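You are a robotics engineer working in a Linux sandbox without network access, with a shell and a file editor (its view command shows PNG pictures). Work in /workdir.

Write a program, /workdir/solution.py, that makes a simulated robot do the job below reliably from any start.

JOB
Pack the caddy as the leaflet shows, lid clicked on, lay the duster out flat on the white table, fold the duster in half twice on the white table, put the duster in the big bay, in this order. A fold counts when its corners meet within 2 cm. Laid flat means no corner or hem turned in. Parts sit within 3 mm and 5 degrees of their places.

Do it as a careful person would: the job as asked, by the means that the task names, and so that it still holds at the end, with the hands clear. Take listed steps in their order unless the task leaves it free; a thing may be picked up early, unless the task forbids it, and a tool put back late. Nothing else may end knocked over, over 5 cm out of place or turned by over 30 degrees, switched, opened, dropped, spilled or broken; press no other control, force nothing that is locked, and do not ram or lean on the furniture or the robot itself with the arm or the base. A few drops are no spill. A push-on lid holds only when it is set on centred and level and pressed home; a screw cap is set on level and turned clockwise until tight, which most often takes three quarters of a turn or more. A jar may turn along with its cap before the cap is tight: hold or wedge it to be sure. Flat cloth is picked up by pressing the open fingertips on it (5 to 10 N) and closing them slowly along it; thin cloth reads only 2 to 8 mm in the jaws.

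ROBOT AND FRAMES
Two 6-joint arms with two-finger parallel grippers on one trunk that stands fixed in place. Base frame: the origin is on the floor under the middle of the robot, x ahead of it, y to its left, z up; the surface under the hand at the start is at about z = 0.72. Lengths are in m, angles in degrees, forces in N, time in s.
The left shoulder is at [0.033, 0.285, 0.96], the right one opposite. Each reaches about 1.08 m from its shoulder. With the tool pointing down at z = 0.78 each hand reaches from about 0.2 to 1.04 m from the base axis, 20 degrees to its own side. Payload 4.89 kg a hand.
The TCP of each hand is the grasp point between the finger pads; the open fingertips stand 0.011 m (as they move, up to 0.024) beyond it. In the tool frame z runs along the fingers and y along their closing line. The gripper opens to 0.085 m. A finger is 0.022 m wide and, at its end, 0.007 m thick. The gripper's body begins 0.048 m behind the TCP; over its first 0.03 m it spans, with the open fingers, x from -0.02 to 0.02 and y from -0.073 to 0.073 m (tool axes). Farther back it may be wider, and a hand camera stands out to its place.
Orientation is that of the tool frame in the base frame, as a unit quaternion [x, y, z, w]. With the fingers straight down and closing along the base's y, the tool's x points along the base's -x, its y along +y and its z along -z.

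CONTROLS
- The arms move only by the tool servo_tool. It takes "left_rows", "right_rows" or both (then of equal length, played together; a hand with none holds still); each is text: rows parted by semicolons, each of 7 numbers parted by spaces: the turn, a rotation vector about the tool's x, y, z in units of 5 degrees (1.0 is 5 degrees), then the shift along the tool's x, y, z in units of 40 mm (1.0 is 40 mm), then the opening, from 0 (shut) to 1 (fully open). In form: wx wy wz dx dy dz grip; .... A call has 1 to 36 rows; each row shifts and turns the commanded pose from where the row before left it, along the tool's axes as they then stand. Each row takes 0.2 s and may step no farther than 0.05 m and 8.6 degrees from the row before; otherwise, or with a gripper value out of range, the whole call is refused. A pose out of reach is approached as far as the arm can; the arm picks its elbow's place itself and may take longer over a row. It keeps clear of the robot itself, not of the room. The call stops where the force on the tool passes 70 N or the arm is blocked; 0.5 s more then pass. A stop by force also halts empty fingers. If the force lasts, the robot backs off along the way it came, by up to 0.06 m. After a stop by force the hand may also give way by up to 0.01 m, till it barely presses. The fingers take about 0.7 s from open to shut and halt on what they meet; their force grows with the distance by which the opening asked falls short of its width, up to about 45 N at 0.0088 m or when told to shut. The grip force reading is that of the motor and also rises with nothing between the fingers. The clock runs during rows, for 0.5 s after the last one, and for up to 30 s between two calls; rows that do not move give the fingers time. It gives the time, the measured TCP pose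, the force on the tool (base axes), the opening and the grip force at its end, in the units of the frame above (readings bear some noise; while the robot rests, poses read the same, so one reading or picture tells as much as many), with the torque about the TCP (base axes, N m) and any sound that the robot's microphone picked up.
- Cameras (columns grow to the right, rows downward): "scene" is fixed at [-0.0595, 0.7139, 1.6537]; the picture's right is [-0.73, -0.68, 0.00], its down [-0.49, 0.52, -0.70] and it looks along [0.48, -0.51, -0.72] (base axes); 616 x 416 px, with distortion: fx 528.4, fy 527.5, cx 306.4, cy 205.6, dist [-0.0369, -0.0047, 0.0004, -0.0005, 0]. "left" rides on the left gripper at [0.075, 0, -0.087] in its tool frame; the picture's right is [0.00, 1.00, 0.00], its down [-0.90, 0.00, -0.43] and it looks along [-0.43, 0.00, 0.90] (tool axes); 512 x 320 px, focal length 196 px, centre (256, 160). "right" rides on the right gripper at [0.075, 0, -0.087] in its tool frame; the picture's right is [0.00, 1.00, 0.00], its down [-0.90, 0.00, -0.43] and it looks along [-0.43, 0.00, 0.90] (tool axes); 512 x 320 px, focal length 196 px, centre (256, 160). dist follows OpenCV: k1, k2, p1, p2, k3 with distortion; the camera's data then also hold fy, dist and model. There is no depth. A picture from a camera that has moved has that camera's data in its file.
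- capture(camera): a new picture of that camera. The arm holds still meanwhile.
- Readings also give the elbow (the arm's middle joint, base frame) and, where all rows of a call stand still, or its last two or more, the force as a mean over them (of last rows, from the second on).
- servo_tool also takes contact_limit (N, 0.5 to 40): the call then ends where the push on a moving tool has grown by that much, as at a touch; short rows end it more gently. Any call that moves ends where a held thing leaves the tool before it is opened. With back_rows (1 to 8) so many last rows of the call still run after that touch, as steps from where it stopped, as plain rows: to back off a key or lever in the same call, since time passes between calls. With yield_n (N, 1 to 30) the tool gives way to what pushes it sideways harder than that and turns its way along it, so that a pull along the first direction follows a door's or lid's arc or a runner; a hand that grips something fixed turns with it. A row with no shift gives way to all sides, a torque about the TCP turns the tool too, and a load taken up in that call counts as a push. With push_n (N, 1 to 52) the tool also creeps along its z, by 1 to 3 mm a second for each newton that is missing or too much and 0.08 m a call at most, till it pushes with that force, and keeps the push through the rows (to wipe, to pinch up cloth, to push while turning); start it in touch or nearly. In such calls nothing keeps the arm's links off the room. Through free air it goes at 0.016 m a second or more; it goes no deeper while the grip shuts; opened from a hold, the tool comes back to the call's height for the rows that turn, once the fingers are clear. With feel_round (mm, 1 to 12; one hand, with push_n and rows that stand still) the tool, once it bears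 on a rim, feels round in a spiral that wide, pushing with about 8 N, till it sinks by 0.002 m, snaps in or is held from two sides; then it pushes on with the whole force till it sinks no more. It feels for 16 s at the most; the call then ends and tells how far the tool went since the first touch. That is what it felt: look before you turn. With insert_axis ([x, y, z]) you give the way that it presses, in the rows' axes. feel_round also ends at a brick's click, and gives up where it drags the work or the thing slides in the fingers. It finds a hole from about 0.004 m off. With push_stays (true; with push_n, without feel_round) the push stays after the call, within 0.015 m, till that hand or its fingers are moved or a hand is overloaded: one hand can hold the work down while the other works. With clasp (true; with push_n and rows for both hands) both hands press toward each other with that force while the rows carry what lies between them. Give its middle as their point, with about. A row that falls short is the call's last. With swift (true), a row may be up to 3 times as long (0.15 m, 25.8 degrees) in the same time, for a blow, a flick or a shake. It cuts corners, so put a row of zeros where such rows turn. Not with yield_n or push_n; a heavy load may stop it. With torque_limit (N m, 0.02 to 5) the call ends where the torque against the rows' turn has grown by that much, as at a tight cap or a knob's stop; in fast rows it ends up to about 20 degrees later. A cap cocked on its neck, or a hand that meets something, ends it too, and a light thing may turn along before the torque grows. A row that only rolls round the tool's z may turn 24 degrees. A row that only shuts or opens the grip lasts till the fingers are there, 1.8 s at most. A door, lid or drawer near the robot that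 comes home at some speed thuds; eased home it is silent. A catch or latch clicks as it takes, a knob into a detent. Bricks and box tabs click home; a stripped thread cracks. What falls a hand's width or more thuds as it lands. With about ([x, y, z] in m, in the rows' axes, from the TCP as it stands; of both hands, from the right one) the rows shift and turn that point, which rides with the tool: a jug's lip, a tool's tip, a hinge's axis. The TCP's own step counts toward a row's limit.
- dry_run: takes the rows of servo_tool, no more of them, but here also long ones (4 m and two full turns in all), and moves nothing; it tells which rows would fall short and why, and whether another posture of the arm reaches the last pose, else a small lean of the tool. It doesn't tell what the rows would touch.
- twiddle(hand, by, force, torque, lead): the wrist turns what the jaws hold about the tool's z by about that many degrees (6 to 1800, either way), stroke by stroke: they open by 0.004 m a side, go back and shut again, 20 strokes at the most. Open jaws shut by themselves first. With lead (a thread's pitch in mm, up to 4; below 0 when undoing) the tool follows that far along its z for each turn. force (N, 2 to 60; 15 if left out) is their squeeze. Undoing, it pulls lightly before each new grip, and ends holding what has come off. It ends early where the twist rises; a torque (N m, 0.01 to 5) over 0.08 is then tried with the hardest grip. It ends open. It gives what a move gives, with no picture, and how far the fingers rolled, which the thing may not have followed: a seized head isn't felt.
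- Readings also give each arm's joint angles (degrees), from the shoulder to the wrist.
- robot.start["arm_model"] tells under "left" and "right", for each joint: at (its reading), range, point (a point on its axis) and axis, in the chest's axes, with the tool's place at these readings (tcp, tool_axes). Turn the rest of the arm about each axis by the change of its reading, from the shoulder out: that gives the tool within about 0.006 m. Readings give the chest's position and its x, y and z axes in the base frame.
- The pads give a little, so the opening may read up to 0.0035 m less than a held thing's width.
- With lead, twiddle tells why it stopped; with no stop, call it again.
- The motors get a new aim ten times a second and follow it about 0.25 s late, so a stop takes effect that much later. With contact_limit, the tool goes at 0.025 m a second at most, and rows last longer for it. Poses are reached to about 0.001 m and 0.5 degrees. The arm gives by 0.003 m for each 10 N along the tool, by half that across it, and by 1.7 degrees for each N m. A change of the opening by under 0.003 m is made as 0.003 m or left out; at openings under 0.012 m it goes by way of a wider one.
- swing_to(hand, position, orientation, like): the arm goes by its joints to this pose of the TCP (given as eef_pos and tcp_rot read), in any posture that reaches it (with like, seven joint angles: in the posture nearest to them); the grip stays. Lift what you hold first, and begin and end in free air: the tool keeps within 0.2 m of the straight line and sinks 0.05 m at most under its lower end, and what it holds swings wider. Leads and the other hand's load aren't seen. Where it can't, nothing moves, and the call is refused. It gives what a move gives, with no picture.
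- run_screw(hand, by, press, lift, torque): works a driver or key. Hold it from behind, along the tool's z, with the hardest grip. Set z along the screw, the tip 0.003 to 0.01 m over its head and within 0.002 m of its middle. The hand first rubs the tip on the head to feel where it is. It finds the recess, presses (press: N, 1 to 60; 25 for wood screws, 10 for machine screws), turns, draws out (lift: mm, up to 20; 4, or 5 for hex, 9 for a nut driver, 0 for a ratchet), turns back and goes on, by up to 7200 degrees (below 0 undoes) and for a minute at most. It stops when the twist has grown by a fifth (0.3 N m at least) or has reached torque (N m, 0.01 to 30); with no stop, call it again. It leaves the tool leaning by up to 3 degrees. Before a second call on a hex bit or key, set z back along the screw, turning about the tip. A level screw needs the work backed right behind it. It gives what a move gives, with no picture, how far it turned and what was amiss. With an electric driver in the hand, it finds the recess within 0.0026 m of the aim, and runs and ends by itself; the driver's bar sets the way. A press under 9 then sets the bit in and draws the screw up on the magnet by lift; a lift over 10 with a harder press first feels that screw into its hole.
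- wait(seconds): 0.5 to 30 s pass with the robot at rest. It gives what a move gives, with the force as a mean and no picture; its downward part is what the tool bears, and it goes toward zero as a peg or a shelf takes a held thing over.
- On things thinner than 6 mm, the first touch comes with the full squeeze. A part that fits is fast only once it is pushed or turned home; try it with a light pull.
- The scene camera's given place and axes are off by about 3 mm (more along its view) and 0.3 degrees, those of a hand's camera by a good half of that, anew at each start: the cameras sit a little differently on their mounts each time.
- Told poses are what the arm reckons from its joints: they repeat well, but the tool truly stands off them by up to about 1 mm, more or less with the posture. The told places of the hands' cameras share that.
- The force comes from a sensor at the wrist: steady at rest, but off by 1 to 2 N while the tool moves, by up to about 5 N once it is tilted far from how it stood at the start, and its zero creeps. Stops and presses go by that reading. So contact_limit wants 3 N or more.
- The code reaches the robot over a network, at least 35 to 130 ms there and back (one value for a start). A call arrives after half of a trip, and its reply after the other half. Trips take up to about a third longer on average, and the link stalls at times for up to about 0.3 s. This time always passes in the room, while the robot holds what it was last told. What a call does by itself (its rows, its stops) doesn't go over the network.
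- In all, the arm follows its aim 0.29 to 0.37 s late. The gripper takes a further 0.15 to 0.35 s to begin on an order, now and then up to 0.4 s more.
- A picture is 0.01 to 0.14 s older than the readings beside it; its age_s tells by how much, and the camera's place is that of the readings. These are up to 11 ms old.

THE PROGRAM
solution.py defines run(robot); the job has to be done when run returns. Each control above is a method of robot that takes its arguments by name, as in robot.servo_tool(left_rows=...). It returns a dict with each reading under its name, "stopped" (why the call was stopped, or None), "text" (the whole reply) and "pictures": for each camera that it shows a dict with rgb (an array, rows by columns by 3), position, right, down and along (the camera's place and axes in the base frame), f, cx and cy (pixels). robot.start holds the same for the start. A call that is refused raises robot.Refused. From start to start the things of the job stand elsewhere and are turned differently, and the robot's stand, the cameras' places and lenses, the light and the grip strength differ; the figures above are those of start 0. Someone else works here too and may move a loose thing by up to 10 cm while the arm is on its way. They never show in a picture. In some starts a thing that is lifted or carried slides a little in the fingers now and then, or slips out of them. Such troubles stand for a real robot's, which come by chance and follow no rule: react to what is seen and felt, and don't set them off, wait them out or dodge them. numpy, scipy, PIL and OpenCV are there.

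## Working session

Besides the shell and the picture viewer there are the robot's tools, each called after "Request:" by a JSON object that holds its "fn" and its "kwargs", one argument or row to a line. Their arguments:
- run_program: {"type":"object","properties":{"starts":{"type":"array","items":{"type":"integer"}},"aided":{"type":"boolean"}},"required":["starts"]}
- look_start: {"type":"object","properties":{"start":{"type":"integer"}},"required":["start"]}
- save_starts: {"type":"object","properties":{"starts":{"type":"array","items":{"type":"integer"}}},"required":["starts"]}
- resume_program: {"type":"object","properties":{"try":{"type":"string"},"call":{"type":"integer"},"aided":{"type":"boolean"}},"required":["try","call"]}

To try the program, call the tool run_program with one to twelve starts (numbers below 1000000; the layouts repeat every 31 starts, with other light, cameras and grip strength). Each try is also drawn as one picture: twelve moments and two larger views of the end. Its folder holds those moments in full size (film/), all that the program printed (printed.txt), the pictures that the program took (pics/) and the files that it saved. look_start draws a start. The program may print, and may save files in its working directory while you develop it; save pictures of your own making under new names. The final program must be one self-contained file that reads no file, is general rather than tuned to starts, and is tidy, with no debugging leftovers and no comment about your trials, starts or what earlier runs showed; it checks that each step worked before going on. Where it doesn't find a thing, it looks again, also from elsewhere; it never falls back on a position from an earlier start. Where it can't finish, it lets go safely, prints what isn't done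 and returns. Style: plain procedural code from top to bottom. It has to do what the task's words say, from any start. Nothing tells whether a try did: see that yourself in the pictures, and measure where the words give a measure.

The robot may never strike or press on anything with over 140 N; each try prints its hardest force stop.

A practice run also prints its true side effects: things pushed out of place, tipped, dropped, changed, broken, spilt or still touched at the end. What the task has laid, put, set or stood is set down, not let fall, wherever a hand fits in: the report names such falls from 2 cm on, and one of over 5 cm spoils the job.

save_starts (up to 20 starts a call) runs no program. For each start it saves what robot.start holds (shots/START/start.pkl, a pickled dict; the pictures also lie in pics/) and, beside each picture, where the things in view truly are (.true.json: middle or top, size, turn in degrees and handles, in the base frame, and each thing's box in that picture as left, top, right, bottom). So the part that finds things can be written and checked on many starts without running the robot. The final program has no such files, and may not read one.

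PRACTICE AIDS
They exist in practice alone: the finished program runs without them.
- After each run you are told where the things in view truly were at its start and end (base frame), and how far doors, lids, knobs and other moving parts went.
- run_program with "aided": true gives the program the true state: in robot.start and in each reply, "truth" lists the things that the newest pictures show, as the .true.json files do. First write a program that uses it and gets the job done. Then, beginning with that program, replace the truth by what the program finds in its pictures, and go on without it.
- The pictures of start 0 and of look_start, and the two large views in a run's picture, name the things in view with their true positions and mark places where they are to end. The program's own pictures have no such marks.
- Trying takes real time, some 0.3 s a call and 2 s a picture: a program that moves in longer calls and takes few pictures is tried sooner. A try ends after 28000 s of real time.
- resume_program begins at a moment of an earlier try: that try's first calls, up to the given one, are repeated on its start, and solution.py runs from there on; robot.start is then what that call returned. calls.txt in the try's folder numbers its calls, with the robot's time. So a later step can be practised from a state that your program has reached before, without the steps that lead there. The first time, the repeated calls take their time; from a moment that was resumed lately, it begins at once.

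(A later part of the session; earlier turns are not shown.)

```bash
cd /workdir && wc -l src/*.py dev/x4.py && cat dev/x4.py
```

```text
  258 src/a_motion.py
  109 src/b_pictures.py
  363 src/c_things.py
  513 src/d_packing.py
   93 src/e_duster_look.py
  520 src/f_duster.py
   18 dev/x4.py
 1874 total
def meet(tag):
    K = np.array(TRUTH['duster']['own_corners'])
    log('MEET', tag, sorted(round(length(K[i] - K[j]) * 1000) for i in range(4) for j in range(i)), TRUTH['duster']['lies_open'], TRUTH['duster']['top_z'])
def run(robot):
    global PINCH_ROWS, PINCH_PUSH, PINCH_GAP, SPREAD_PUSH, STROKE, LANDING, CORNER_INSET, SKEW, SLACK, ROUNDS, FOLD_TIP, FOLD_PUSH, BAY_BITE, BAY_TIP, FOLD_INSET, FOLD_LOG, SQUARE_MORE
    begin(robot)
    seed = int(robot.start['pictures']['scene']['rgb'].astype(int).sum()); rng = np.random.default_rng(seed)
    PINCH_ROWS = 6; PINCH_PUSH = 8; PINCH_GAP = 0.044; SLACK = 0.008; FOLD_TIP = 25.0; SKEW = 45; BAY_BITE = 0.03; BAY_TIP = 10.0; ROUNDS = 13
    CORNER_INSET = float(rng.choice([0.017, 0.028])); SQUARE_MORE = 0.0015
    SPREAD_PUSH = 5; STROKE = 0.078; LANDING = ((-0.03, 0.018), (0.0, 0.005)) if rng.integers(2) else ((-0.006, 0.02), (0.0, 0.005))
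    FOLD_INSET = 0.016; FOLD_PUSH = int(rng.choice([9, 14])); gap2 = float(rng.choice([0.03, 0.058])); FOLD_LOG = rng.integers(4) == 0
    log('PARAMS', 'in', CORNER_INSET, 'low', int(LANDING[0][0] < -0.01), 'push', FOLD_PUSH, 'gap2', gap2, 'log', int(FOLD_LOG))
    pack_caddy(robot)
    find_work_spot(robot)
    lay_out_flat(robot); sheet = measure_sheet(robot); meet('flat')
    sheet = fold_in_half(robot, sheet, (225, 45, 240, 60, 180, 0), 0.054, 0.0013); meet('fold1')
    sheet = fold_in_half(robot, sheet, (180, 150, 210, 0), gap2, 0.00225); meet('fold2')
    put_in_bay(robot, sheet); meet('bay')
```

```bash
cd /workdir && cat src/a_motion.py
```

```text
"""Pack the polishing caddy, then lay out the duster, fold it twice and put it in the big bay."""
import math

import cv2
import numpy as np
from scipy import ndimage
from scipy.optimize import least_squares
from scipy.spatial.transform import Rotation

HANDS = ("left", "right")
SIDE = {"left": 1.0, "right": -1.0}
TABLE_Z = 0.72
FULL_OPEN = 0.085
CAMERA_ON_TOOL = np.array([0.075, 0.0, -0.087])

# What the program knows: the newest readings, what each hand was last told, and what it has seen.
now = {}


class Trouble(Exception):
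    """A step that could not be done."""


# ---------------------------------------------------------------- geometry
# A pose is [x, y, z, yaw, lean x, lean y]: the TCP, the turn about the fingers' axis (0: closing
# along the base's y), and the degrees by which the fingers point ahead and to the left of down.

def unit(v):
    v = np.asarray(v, float)
    return v / max(np.linalg.norm(v), 1e-12)


def length(v):
    return float(np.linalg.norm(v))


def heading(v):
    return math.degrees(math.atan2(v[1], v[0]))


def toward(degrees):
    return np.array([math.cos(math.radians(degrees)), math.sin(math.radians(degrees))])


def leftward(v):
    return np.array([-v[1], v[0]])


def wrap(angle, period=360.0):
    return (angle + period / 2) % period - period / 2


def turn(vector_in_degrees):
    return Rotation.from_rotvec(vector_in_degrees, degrees=True).as_matrix()


def pose(xy, z, yaw=0.0, lean=(0.0, 0.0)):
    return np.array([xy[0], xy[1], z, yaw, lean[0], lean[1]], float)


def raised(p, by):
    return p + [0, 0, by, 0, 0, 0]


def at_height(p, z):
    return raised(p, z - p[2])


def shifted(p, by):
    return p + [by[0], by[1], 0, 0, 0, 0]


def spun(v, degrees):
    v, (c, s) = np.asarray(v, float), toward(degrees)
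    return np.stack([c * v[..., 0] - s * v[..., 1], s * v[..., 0] + c * v[..., 1]], -1)


def axes(p):
    return turn([p[5], -p[4], 0]) @ turn([0, 0, p[3]]) @ np.diag([-1.0, 1.0, -1.0])


def pose_from_axes(position, frame, near_yaw):
    z = frame[:, 2]
    lean = unit(z[:2]) * math.degrees(math.atan2(length(z[:2]), -z[2]))
    upright = turn([lean[1], -lean[0], 0]).T @ frame
    return pose(position, position[2], near_yaw + wrap(heading(-upright[:, 0]) - near_yaw), lean)


def tip_length(width):
    """How far the fingertips stand beyond the TCP at an opening; they swing on an arc."""
    return math.sqrt(0.057 ** 2 - (width / 2 - 0.006) ** 2) - 0.0327


def tips_pose(xy, z, yaw, lean, gap):
    """The pose that puts the lowest edge of the fingertips at height z over xy."""
    p = pose(xy, z, yaw, lean)
    frame = axes(p)
    p[:3] -= frame[:, 2] * tip_length(gap)
    return raised(p, 0.011 * abs(frame[2, 0]) + (gap / 2 + 0.007) * abs(frame[2, 1]))


def arm_stretch(hand, p):
    """For a pose: how far the wrist is from the shoulder, and the angle of the last joint."""
    frame = axes(p)
    wrist = p[:3] - 0.242 * frame[:, 2] - now["shoulder"][hand]
    offset = math.degrees(math.asin(min(1.0, 0.134 / length(wrist[:2]))))
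    ahead = toward(heading(wrist) + SIDE[hand] * offset)
    across = np.append(leftward(ahead), 0.0)
    link = unit(np.cross(frame[:, 2], across))
    inner = wrist - 0.1 * link
    roll = math.degrees(math.atan2(-link @ frame[:, 1], -link @ frame[:, 0]))
    rough = p[3] - heading(ahead)
    return math.hypot(inner[:2] @ ahead, inner[2]), rough + wrap(roll - rough)


def reachable(hand, p):
    stretch, roll = arm_stretch(hand, p)
    return 0.165 < stretch < 0.805 and abs(roll) < 168


def outward(hand, p):
    return unit(p[:2] - now["shoulder"][hand][:2])


def leaned_to_reach(hand, p):
    """The pose, with the fingers pointing away from the shoulder or toward it as far as is needed to reach it."""
    way = outward(hand, p) * (1 if arm_stretch(hand, p)[0] > 0.5 else -1)
    for extra in range(0, 46, 3):
        leaned = np.concatenate([p[:4], p[4:] + extra * way])
        if 0.16 < arm_stretch(hand, leaned)[0] < 0.8:
            break
    return leaned


def level_poses(hand, xy, z, yaw, gap, lean=(0.0, 0.0), stroke=(0.0, 0.0), most=35):
    """The poses that have both fingertips level over xy and stay in reach through a stroke, the most upright first."""
    for extra in sorted(range(-most, most + 1, 5), key=abs):
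        p = tips_pose(xy, z, yaw, np.array(lean) + toward(yaw) * extra, gap)
        if reachable(hand, p) and reachable(hand, shifted(p, stroke)):
            yield p


def level_pose(*arguments):
    return next(level_poses(*arguments), None)


def rest_pose(hand):
    return pose([0.45, 0.45 if hand == "left" else -0.57], 1.08)


# ---------------------------------------------------------------- moving

def note(reply):
    now.update({key: value for key, value in reply.items() if key != "pictures"})
    now["clicks"] += sum(sound in line for line in reply.get("text", "").splitlines() if line.startswith("heard")
                         for sound in ("snap", "click"))
    return reply


def where(hand):
    frame = Rotation.from_quat(now[hand + "_tcp_rot"]).as_matrix()
    return pose_from_axes(np.array(now[hand + "_eef_pos"]), frame, now["yaw"][hand])


def tips(hand):
    p = where(hand)
    return p[:3] + axes(p)[:, 2] * tip_length(width(hand))


def width(hand):
    return now[hand + "_grip_width"]


def force(hand):
    return np.array(now[hand + "_force"])


def row_text(a, b, opening):
    frame = axes(a)
    spin = Rotation.from_matrix(frame.T @ axes(b)).as_rotvec(degrees=True) / 5
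    shift = frame.T @ (b[:3] - a[:3]) / 0.04
    return " ".join("%.5f" % v for v in (*spin, *shift, min(1.0, max(0.0, opening / FULL_OPEN))))


def play(robot, paths, **options):
    """Play, for each hand, a list of (pose, opening), one a row. Gives why it stopped, or None."""
    count = len(next(iter(paths.values())))
    last = {hand: where(hand) for hand in paths}
    for first in range(0, count, 36):
        rows = {}
        for hand, path in paths.items():
            texts = []
            for p, opening in path[first:first + 36]:
                texts.append(row_text(last[hand], p, opening))
                last[hand], now["opening"][hand] = p, opening
            rows[hand + "_rows"] = ";".join(texts)
        reply = note(robot.servo_tool(**rows, **options))
        for hand in paths:
            now["yaw"][hand] = (now["yaw"][hand] + last[hand][3]) / 2
            now["yaw"][hand] = where(hand)[3]
        if reply["stopped"]:
            return reply["stopped"]
    return None


def move(robot, routes, speed=0.22, rest=0, opening=None, **options):
    """Move the hands together through their lists of poses, with a soft start and end."""
    routes = {hand: np.vstack([where(hand), route]) for hand, route in routes.items()}
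    cost = np.zeros(len(next(iter(routes.values()))) - 1)
    for route in routes.values():
        legs = np.diff(route, axis=0)
        turning = np.abs(legs[:, 3]) + np.linalg.norm(legs[:, 4:], axis=1)
        cost = np.maximum(cost, np.maximum(np.linalg.norm(legs[:, :3], axis=1) / (0.2 * speed), turning / 8.3))
    marks = np.concatenate([[0.0], np.cumsum(cost + 1e-6)])
    strides = np.ones(max(1, math.ceil(marks[-1])))
    if marks[-1] > 2:
        strides = np.concatenate([[0.5], strides[1:], [0.5]])
    times = np.cumsum(np.concatenate([strides, np.zeros(rest)])) / strides.sum() * marks[-1]
    paths = {}
    for hand, route in routes.items():
        gap = now["opening"][hand] if opening is None else opening
        paths[hand] = [(p, gap) for p in np.stack([np.interp(times, marks, c) for c in route.T], 1)]
    return play(robot, paths, **options)


def miss(hand, p):
    """How far the hand is from a pose, with 1 degree counted as 1 mm."""
    error = where(hand) - p
    return max(length(error[:3]), length(error[3:]) / 1000)


def go(robot, routes, **options):
    """Move through free air and make sure that the hands got there."""
    stopped = move(robot, routes, **options)
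    ends = {hand: np.atleast_2d(route)[-1] for hand, route in routes.items()}
    if not stopped and any(miss(hand, end) > 0.006 for hand, end in ends.items()):
        stopped = move(robot, ends, **{**options, "rest": 1})
    if stopped or any(miss(hand, end) > 0.008 for hand, end in ends.items()):
        raise Trouble("the arm did not get where it was sent" + (" (%s)" % stopped if stopped else ""))


def set_jaws(robot, hands, opening, rows=1, **options):
    paths = {}
    for hand in hands:
        gaps = np.linspace(min(width(hand), FULL_OPEN), opening, rows + 1)[1:]
        paths[hand] = [(where(hand), gap) for gap in gaps]
    return play(robot, paths, **options)


def begin(robot):
    now.clear()
    now.update({"clicks": 0, "places": {}, "feet": {}, "in holder": {"brush", "stick"}, "packed": [], "jaws off": 0.0})
    note(robot.start)
    now["mount"] = {hand: np.zeros(6) for hand in HANDS}
    now["yaw"] = {hand: 0.0 for hand in HANDS}
    now["opening"] = {hand: FULL_OPEN for hand in HANDS}
    chest = np.array(robot.start["chest position"])
    now["shoulder"] = {hand: chest + [0.06, 0.42 * SIDE[hand], 0.0] for hand in HANDS}
```

```bash
cd /workdir && sed -n 1,420p src/f_duster.py
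```

```text
# ---------------------------------------------------------------- handling cloth
# A grip is where to pinch: "at" is where the jaws meet, "out" the way they close along and "gap" their opening.
# In a scoop the inner finger stands still at that place and the outer one brings the cloth to it.
# A lay takes one grip a hand, lifts the cloth till it hangs and draws it down onto the table again.

def run_up(grip):
    """From where the jaws meet to where their middle is while they are open."""
    return grip["out"] * grip["gap"] / 2 * grip["scoop"]


def lay_poses(lay, middle, z, share=1.0, placing=False):
    """The hands' poses with the held cloth about `middle`, turned by a share of the lay's spin."""
    poses = {}
    for hand, offset in lay["offsets"].items():
        offset = spun(offset, lay["spin"] * share)
        lean = -unit(offset) * lay["apart"] - lay["way"] * lay["tip"] * placing
        spot = (middle + offset, z, lay["poses"][hand][3] + lay["spin"] * share)
        stroke = spun(lay["grips"][hand]["out"], lay["spin"]) * lay["stroke"] / 2
        poses[hand] = level_pose(hand, *spot, 0.0, lean, stroke) if placing else leaned_to_reach(hand, tips_pose(*spot, lean, 0.0))
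    return poses


def span_of(lay):
    return 2 * max(map(length, lay["offsets"].values()))


def with_span(lay, span):
    return dict(lay, offsets={hand: unit(offset) * span / 2 for hand, offset in lay["offsets"].items()})


def lay_stations(lay):
    """The stations of a lay: up and over to where the cloth hangs, then down to the goal."""
    goal = lay["goal"] - [0.0, max(0.0, span_of(lay) - 0.25) / 2 * abs(lay["way"][0])]
    top, start = lay["floor"] + lay["hang"] + 0.025, goal - lay["way"] * lay["run"]
    up = [lay_poses(lay, lay["middle"], top - 0.2 * lay["hang"], 0.0)]
    up += [lay_poses(lay, lay["middle"] + (start - lay["middle"]) * share, top, share) for share in (0.34, 0.67, 1.0)]
    down = [lay_poses(lay, (start + goal) / 2, (top + lay["floor"] + 0.02) / 2)]
    down += [lay_poses(lay, goal + lay["way"] * ahead, lay["floor"] + z, 1.0, True) for ahead, z in lay["landing"]]
    return up, down


def has_room(p, grip):
    return clearance(*gripper_balls(shifted(p, run_up(grip)), grip["gap"] + 0.016), []) > 0.006


def hands_apart(lay):
    """Whether the two hands stay clear of each other at their grips and where they lay the cloth down."""
    for poses in (lay["poses"], lay_poses(lay, lay["goal"], lay["floor"], placing=True)):
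        (left, left_radii), (right, right_radii) = [gripper_balls(p, lay["grips"][hand]["gap"]) for hand, p in poses.items()]
        if (np.linalg.norm(left[:, None] - right, axis=2) - left_radii[:, None] - right_radii).min() < 0.012:
            return False
    return True


def plan_lay(grips, lead, way, goal, hang, **details):
    """Plan a lay after which the cloth's direction `lead` points along `way`. Gives None where the arms cannot do it."""
    middle = np.mean([grip["at"] for grip in grips.values()], axis=0)
    offsets = {hand: grip["at"] - middle for hand, grip in grips.items()}
    lay = {"grips": grips, "middle": middle, "offsets": offsets, "way": way, "goal": goal, "spin": wrap(heading(way) - heading(lead)),
           "hang": hang, "run": hang + 0.06, "floor": TABLE_Z, "apart": 0.0, "tip": 0.0, "stroke": STROKE, "landing": LANDING,
           "poses": {}, "cost": 0.0, **details}
    if len(grips) == 2:
        line = wrap(heading(offsets["left"]) - 90)
        if abs(line) > 110 or abs(line + lay["spin"]) > 80:
            return None
        lay["apart"], lay["cost"] = float(np.clip((0.22 - span_of(lay)) * 150, 0, 15)), abs(line) / 90
    for hand, grip in grips.items():
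        options = []
        for yaw in wrap(heading(grip["out"]) - 90, 180) + np.array([-180, 0, 180]):
            start = level_pose(hand, grip["at"], TABLE_Z + 0.007, yaw, grip["gap"], -unit(offsets[hand]) * lay["apart"], run_up(grip))
            end = None if start is None else lay_poses(dict(lay, poses={hand: start}, offsets={hand: offsets[hand]}), goal, lay["floor"], placing=True)[hand]
            if end is not None and toward(yaw) @ offsets[hand] <= max(0.0, span_of(lay) - 0.2) and has_room(start, grip):
                options.append((max(abs(yaw), abs(end[3])) / 180 + (length(start[4:]) + length(end[4:])) / 40, start))
        if not options:
            return None
        cost, lay["poses"][hand] = min(options, key=lambda option: option[0])
        lay["cost"] += cost
    if len(grips) == 2 and not hands_apart(lay):
        return None
    while not all(reachable(hand, p) for hand, p in lay_poses(lay, goal - way * lay["run"], lay["floor"] + hang + 0.025).items()):
        lay["run"], lay["cost"] = lay["run"] - 0.02, lay["cost"] + 0.1
        if lay["run"] < 0.8 * hang:
            return None
    return lay


def routes_of(stations):
    return {hand: [station[hand] for station in stations] for hand in stations[0]}


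def approach(poses):
    """The stations that bring the hands over these poses; an idle hand goes to rest."""
    return [{hand: leaned_to_reach(hand, at_height(where(hand), max(0.92, where(hand)[2]))) for hand in HANDS},
            {hand: leaned_to_reach(hand, at_height(poses[hand], 0.92)) if hand in poses else rest_pose(hand) for hand in HANDS},
            {hand: raised(poses[hand], 0.05) if hand in poses else rest_pose(hand) for hand in HANDS}]


def arms_can(robot, lay):
    """Ask the robot whether its arms get through all the stations of a lay."""
    up, down = lay_stations(lay)
    if any(p is None for station in down for p in station.values()):
        return False
    rows = {}
    for hand in HANDS:
        route = [station.get(hand, rest_pose(hand)) for station in approach(lay["poses"]) + [lay["poses"]] + up + down]
        route = [where(hand)] + [p for a, b in zip(route, route[1:]) for p in (a, (a + b) / 2)] + route[-1:]
        rows[hand + "_rows"] = ";".join(row_text(a, b, 0.04) for a, b in zip(route, route[1:]))
    try:
        return "fall short" not in robot.dry_run(**rows)["text"]
    except robot.Refused:
        return False


def first_possible(robot, lays):
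    lays = sorted((lay for lay in lays if lay), key=lambda lay: lay["cost"])
    return next((lay for lay in lays[:14] if arms_can(robot, lay)), None)


def press(robot, hand, p, gap, push):
    """Set the fingertips down on the cloth and keep them pressed there."""
    go(robot, {hand: [raised(p, 0.012), p]}, opening=gap, speed=0.15)
    play(robot, {hand: [(p, gap)] * 5}, push_n=push, push_stays=True)


def pinch(robot, hand, p, grip):
    """Press the open fingertips on the cloth and scoop slowly. Tells whether cloth is between them."""
    start = shifted(p, run_up(grip))
    go(robot, {hand: [raised(start, 0.012), start]}, opening=grip["gap"], speed=0.15)
    closing = [(start + (p - start) * share, grip["gap"] * (1 - share)) for share in np.arange(1, PINCH_ROWS + 1) / PINCH_ROWS]
    play(robot, {hand: [(start, grip["gap"])] * 4 + closing}, push_n=PINCH_PUSH)
    move(robot, {hand: raised(where(hand), 0.006)}, opening=0.0, rest=1)
    log("PINCH", hand, grip["gap"], PINCH_PUSH, width(hand))  # dev
    return width(hand) > 0.0013


def scoop_in_turn(robot, lay):
    """Pinch with one hand after the other, wider and farther in where nothing is caught. Gives the lay as the hands then stand."""
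    places = {}
    for hand, grip in lay["grips"].items():
        for more in (0.0, 0.008, 0.016):
            inward = -grip["out"] * 1.4 * more
            if more and width(hand) > 0.0005:
                smooth(robot, hand, grip["out"], grip["gap"])
            if more:
                go(robot, {hand: raised(where(hand), 0.015)}, opening=grip["gap"] + more, rest=2)
            lay = dict(lay, poses={**lay["poses"], hand: shifted(lay["poses"][hand], inward / (1 + (more > 0.01)))})
            if len(lay["grips"]) == 2 and not hands_apart(lay):
                break
            if pinch(robot, hand, lay["poses"][hand], dict(grip, gap=grip["gap"] + more)):
                places[hand] = grip["at"] + inward
                break
        if hand not in places:
            raise Trouble("the pinch did not take")
    middle = np.mean(list(places.values()), axis=0)
    return dict(lay, middle=middle, offsets={hand: place - middle for hand, place in places.items()})


def pinch_together(robot, lay):
    """Press both hands' open fingertips on the cloth and close them at once, so that it is drawn in evenly."""
    gap, paths = lay["grips"]["left"]["gap"], {}
    for hand, p in lay["poses"].items():
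        press(robot, hand, p, gap, FOLD_PUSH)
    for hand in HANDS:
        p, paths[hand] = where(hand), []
        for row in range(1, 14):
            asked, reached = [gap * np.clip(1 - late / 10, 0, 1) for late in (row, row - 1.5)]
            back = axes(p)[:, 2] * (tip_length(gap) - tip_length(reached))
            paths[hand].append((raised(p + [*back, 0, 0, 0], 0.0012 * max(0, row - 9)), asked))
    if FOLD_LOG:  # dev
        for a, b in ((0, 3), (3, 6), (6, 9), (9, 13)):  # dev
            play(robot, {hand: [(q - (paths[hand][a - 1][0] - where(hand) if a else 0), g) for q, g in paths[hand][a:b]] for hand in HANDS})  # dev
    else:  # dev
        play(robot, paths)
    move(robot, {hand: raised(where(hand), 0.003) for hand in HANDS}, opening=0.0, rest=1)
    for hand in HANDS: log("PINCH", hand, gap, FOLD_PUSH, width(hand))  # dev


def reach_for(robot, lay):
    now["opening"].update({hand: grip["gap"] for hand, grip in lay["grips"].items()})
    go(robot, routes_of(approach(lay["poses"])))


def carry_out(robot, lay, stretch=False):
    """Lift the pinched cloth and lay it on the table, still held. With `stretch` the hands first part till it is taut."""
    lay = with_span(lay, max(0.0, span_of(lay) - lay.get("slack", SLACK)))
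    up, down = lay_stations(lay)
    go(robot, routes_of(up), speed=0.18)
    now["duster"] = now["spot"]
    if stretch:
        middle = (tips("left") + tips("right")) / 2
        move(robot, lay_poses(with_span(lay, 0.41), middle[:2], middle[2]), speed=0.012, contact_limit=3)
        log("SPAN", span_of(lay), length((tips("left") - tips("right"))[:2]))  # dev
        stretched = lay_stations(with_span(lay, length((tips("left") - tips("right"))[:2]) - 0.012))
        if all(p is not None for station in stretched[1] for p in station.values()):
            up, down = stretched
    go(robot, up[-1], rest=3)
    if min(width(hand) for hand in lay["grips"]) < 0.0005 or any(p is None for station in down for p in station.values()):
        raise Trouble("the duster slipped")
    go(robot, routes_of(down[:2]), speed=0.14)
    go(robot, routes_of(down[2:]), speed=0.03, rest=1)


def smooth(robot, hand, out, stroke):
    """Press the shut fingertips down and open them: the inner one pins the cloth and the outer one strokes it outward."""
    p = where(hand)
    path = [(p, 0.0)] * 3
    for gap in np.linspace(0.0, stroke, 9)[1:]:
        path.append((p + np.append(np.append(out * gap / 2, 0.0) + axes(p)[:, 2] * (tip_length(0.0) - tip_length(gap)), [0, 0, 0]), gap))
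    play(robot, {hand: path + path[-1:]}, push_n=SPREAD_PUSH)


def smooth_out(robot, lay):
    """Let go of a lay by smoothing out the pleats that the pinches made."""
    for hand, grip in lay["grips"].items():
        smooth(robot, hand, spun(grip["out"], lay["spin"]), lay["stroke"])
    move(robot, {hand: leaned_to_reach(hand, raised(where(hand), 0.04)) for hand in lay["grips"]})


def iron(robot, edge, out):
    """Smooth the cloth outward up to where its edge should be. Tells whether a hand could get there."""
    options = []
    for hand in HANDS:
        for yaw in wrap(heading(out) - 90, 180) + np.array([-180, 0, 180]):
            p = level_pose(hand, edge - out * 0.078, TABLE_Z + 0.006, yaw, 0.0, (0.0, 0.0), out * 0.042)
            if p is not None and clearance(*gripper_balls(shifted(p, out * 0.042), FULL_OPEN), []) > 0.006:
                options.append((abs(yaw) / 180 + length(p[4:]) / 10 - SIDE[hand] * (p[1] + 0.1), hand, p))
    if not options:
        return False
    _, hand, p = min(options, key=lambda option: option[0])
    now["opening"][hand] = 0.0
    go(robot, routes_of(approach({hand: p})))
    move(robot, {hand: p}, speed=0.08)
    smooth(robot, hand, out, 0.084)
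    move(robot, {hand: leaned_to_reach(hand, raised(where(hand), 0.04))})
    return True


def slip_off(robot, lay):
    """Open the jaws a little and draw them off a fold, forward and up."""
    set_jaws(robot, lay["grips"], 0.02)
    move(robot, {hand: [raised(shifted(where(hand), lay["way"] * ahead), up) for ahead, up in ((0.016, 0.012), (0.025, 0.07))]
                 for hand in lay["grips"]}, speed=0.08)


def drop_everything(robot):
    """Put down whatever cloth is held, and lift the hands."""
    holding = [hand for hand in HANDS if 0.0005 < width(hand) and now["opening"][hand] < 0.001]
    if any(tips(hand)[2] > TABLE_Z + 0.04 for hand in holding):
        way = now["spot"] - np.mean([tips(hand)[:2] for hand in holding], axis=0)
        routes = {hand: [where(hand), leaned_to_reach(hand, shifted(where(hand), way))] if hand in holding else
                  [leaned_to_reach(hand, at_height(where(hand), max(0.92, where(hand)[2]))), rest_pose(hand)] for hand in HANDS}
        move(robot, routes, speed=0.15)
        move(robot, {hand: raised(where(hand), min(0.0, TABLE_Z + 0.015 - tips(hand)[2])) for hand in holding}, speed=0.15)
    set_jaws(robot, HANDS, 0.04, 2)
    move(robot, {hand: leaned_to_reach(hand, at_height(where(hand), max(0.86, where(hand)[2]))) for hand in HANDS})


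# ---------------------------------------------------------------- laying the duster out

def overhead(robot, spot, height=0.5, yaw=0.0):
    routes = {"left": rest_pose("left"), "right": viewpoint("right", spot, height, yaw)}
    go(robot, {hand: [leaned_to_reach(hand, at_height(where(hand), max(where(hand)[2], 0.92))), p] for hand, p in routes.items()},
       opening=FULL_OPEN, rest=1)
    return snap(robot, "right")


def find_work_spot(robot):
    """Note the middle of a clear stretch of the white table, as near to both arms as can be."""
    caddy = now["places"]["caddy"][:2]
    grid = make_grid(caddy + [-0.45, -1.0], caddy + [0.55, -0.13], 0.005)
    clear = np.zeros(grid["shape"], bool)
    for ahead in (-0.08, 0.16):
        colour, seen = from_above(overhead(robot, caddy + [ahead, -0.46]), grid, TABLE_Z)
        white = (np.abs(depth_and_hue(colour)[0]) < 0.13) & (colour.mean(-1) > 0.45)
        clear |= seen & (white | ndimage.binary_dilation(yellowness(colour) > 0.5, iterations=3))
    clear = ndimage.binary_fill_holes(clear) & ~ndimage.binary_opening(~clear, iterations=2)
    now["heap"] = None
    for room in ((84, 88), (80, 80), (72, 72)):
        spots = grid_places(grid)[ndimage.minimum_filter(clear, room, mode="constant")]
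        if len(spots):
            now["spot"] = now["duster"] = spots[np.argmin(np.linalg.norm(spots - [0.47, 0.1], axis=1))]
            log("SPOT", now["spot"], now["spot"] - TRUTH.get("white table", {"top": [0, 0]})["top"][:2], room)  # dev
            return
    raise Trouble("there is no room on the table for the duster")


def shows_whole(view, outline):
    rim = with_height(outline + 0.008 * np.array([unit(point) for point in outline - outline.mean(0)]), CLOTH_Z)
    return sample(view["free"], project(view, rim)).min() > 0.99


def look_at_duster(robot, yaw=0.0):
    """The duster's outline, seen whole from above if that can be had."""
    outline = None
    for height in (0.49, 0.52, 0.6):
        view = overhead(robot, now["duster"], height, yaw)
        outline = duster_outline([view], now["duster"], 0.45)
        if outline is not None:
            now["duster"] = (outline.min(0) + outline.max(0)) / 2
            if shows_whole(view, outline):
                break
    if outline is None:
        raise Trouble("the duster is not to be seen")
    return outline


def corner_doubt(corner):
    """Near 0 for a clean corner of the duster; larger where it looks more like the end of a fold."""
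    return abs(corner["angle"] - 90) / 20 + corner["blunt"] / 0.004 + corner["crooked"] / 0.002


def edge_grip(outline, near, out, gap):
    """A grip with its outer finger just on the cloth, where a line through `near` along `out` leaves it."""
    band = outline[(np.abs((outline - near) @ leftward(out)) < 0.0015) & (np.abs((outline - near) @ out) < 0.07)]
    edge = near if len(band) == 0 else near + out * ((band - near) @ out).max()
    return {"at": edge - out * (CORNER_INSET + gap), "out": out, "gap": gap, "scoop": True}


def hem_ends(outline, corner, way):
    """From a corner, the point of the outline that is farthest along one of its hems, and how good a line the two make."""
    walk = outline[(corner["index"] + way * np.arange(min(480, len(outline) * 2 // 3))) % len(outline)]
    along = fit_line(walk[4:max(60, int(1000 * corner["hems"][way < 0]))])[1]
    forward, inward = (walk - corner["point"]) @ along, (walk - corner["point"]) @ leftward(along) * way
    worth = np.where(np.hypot(forward, inward) < DUSTER_SIDE + 0.012, forward - np.abs(inward), -1.0)
    worth += 0.5 * np.minimum.accumulate(np.minimum(0.0, inward + 0.01 + 0.08 * forward))
    best = int(np.argmax(worth))
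    return walk[best], float(worth[best])


def opening_lays(outline):
    """Two-handed lays by a corner and a point as far as can be along one of its hems."""
    lays, corners = [], outline_corners(outline)
    for corner in corners:
        for side in (1, -1):
            end, worth = hem_ends(outline, corner, side)
            along, whole = unit(end - corner["point"]), worth > 0.28
            lead = -side * leftward(along)
            if not whole and any(other["angle"] < 110 and length(other["point"] - end) < 0.03 for other in corners):
                end = end - along * 0.03
            cost = corner_doubt(corner) + (DUSTER_SIDE - worth) / 0.05
            cost += 2.5 * all(any(length(point - held) < 0.08 for held in now["held"]) for point in (end, corner["point"]))
            if length(end - corner["point"]) < 0.17 or cost > 11:
                continue
            for dearer, skew in enumerate((SKEW, 0)):
                outs = [spun(lead, -side * skew), spun(lead, side * skew * whole)]
                ends = [point + inward * 0.018 * (out @ lead > 0.9) for point, inward, out in zip((corner["point"], end), (along, -along), outs)]
                grips = [edge_grip(outline, point, out, PINCH_GAP) for point, out in zip(ends, outs)]
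                for left, right in (grips, grips[::-1]):
                    ahead = -leftward(unit(left["at"] - right["at"]))
                    way = np.array([math.copysign(1.0, ahead @ lead), 0.0])
                    lay = plan_lay({"left": left, "right": right}, ahead * way[0], way, now["spot"] + way * 0.125, 0.31, run=0.36)
                    if lay:
                        lays.append(dict(lay, cost=lay["cost"] / 3 + cost + 1.5 * dearer, note=(corner_doubt(corner), worth, skew)))
    return lays


def dragging_lays(outline):
    """One-handed lays that draw the duster out by a corner, so that the corner opposite trails free."""
    lays, way = [], np.array([0.0, -1.0])
    for corner in outline_corners(outline):
        grip = edge_grip(outline, corner["point"], corner["out"], PINCH_GAP)
        for twist in (0, 60, -60, 120, -120):
            lay = plan_lay({"right": grip}, spun(corner["out"], twist), way, now["spot"] + way * 0.24, 0.42, run=0.45)
            if lay:
                jutting = length(corner["point"] - outline.mean(0))
                lays.append(dict(lay, cost=lay["cost"] / 2 + corner_doubt(corner) - jutting / 0.05 + abs(twist) / 60, note=(corner_doubt(corner), twist)))
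    return lays


def is_flat(sheet, leeway=1.0):
    return (np.abs(sheet["sides"] - DUSTER_SIDE).max() < 0.012 * leeway and sheet["corner gaps"].max() < 0.01 * leeway
            and sheet["hem gaps"].max() < 0.007 * leeway and 1 - sheet["area"] / DUSTER_SIDE ** 2 < 0.05 * leeway)


def iron_corners(robot, sheet):
    for corner, gap in zip(sheet["corners"], sheet["corner gaps"]):
        if gap > 0.007:
            log("IRON", corner, gap)  # dev
            iron(robot, corner, unit(corner - sheet["middle"]))


def skew_of(sheet):
    """By how much the first diagonal is longer than the second."""
    points = (sheet["corners"] + sheet["tips"]) / 2
    return length(points[0] - points[2]) - length(points[1] - points[3])


def square_up(robot, sheet):
    """Put a fingertip on each end of the shorter diagonal and draw them apart."""
    skew = skew_of(sheet)
    ends = sorted(sheet["tips"][int(skew > 0)::2], key=lambda end: -end[1])
    poses, pulls = {}, {}
    for hand, end, other in zip(HANDS, ends, ends[::-1]):
        out = unit(end - other)
        pulls[hand] = out * (abs(skew) / 4 + SQUARE_MORE)
        options = [level_pose(hand, end - out * 0.024, TABLE_Z + 0.006, yaw, 0.0, (0.0, 0.0), pulls[hand]) for yaw in range(-90, 91, 30)]
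        options = [p for p in options if p is not None and clearance(*gripper_balls(p, 0.0), []) > 0.006]
        if not options:
            raise Trouble("the duster's corner is out of reach")
        poses[hand] = min(options, key=lambda p: length(p[4:]) + abs(p[3]) / 30)
    log("SQUARE", skew, *poses.values())  # dev
    now["opening"].update({hand: 0.0 for hand in HANDS})
    go(robot, routes_of(approach(poses)))
    for hand, p in poses.items():
        press(robot, hand, p, 0.0, 5)
    move(robot, {hand: shifted(where(hand), pull) for hand, pull in pulls.items()}, speed=0.015, rest=2)
    move(robot, {hand: leaned_to_reach(hand, raised(where(hand), 0.04)) for hand in HANDS})


def lay_out_flat(robot):
    """Lay the duster again and again till it is flat; the longer it gets no better, the more freely the grips are chosen."""
    chance, best, stalled, squarings, last, now["held"] = np.random.default_rng(0), 0.0, 0, 0, None, []
    for count in range(ROUNDS):
        outline = look_at_duster(robot)
        sheet = fit_sheet(outline)
        log("SHEET", last, sheet["area"] / DUSTER_SIDE ** 2, sheet["sides"], sheet["corner gaps"], sheet["hem gaps"])  # dev
        log("SKEW", skew_of(sheet), true_skew(sheet))  # dev
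        flat = is_flat(sheet, 1.0 if count < ROUNDS - 3 else 1.5)
```

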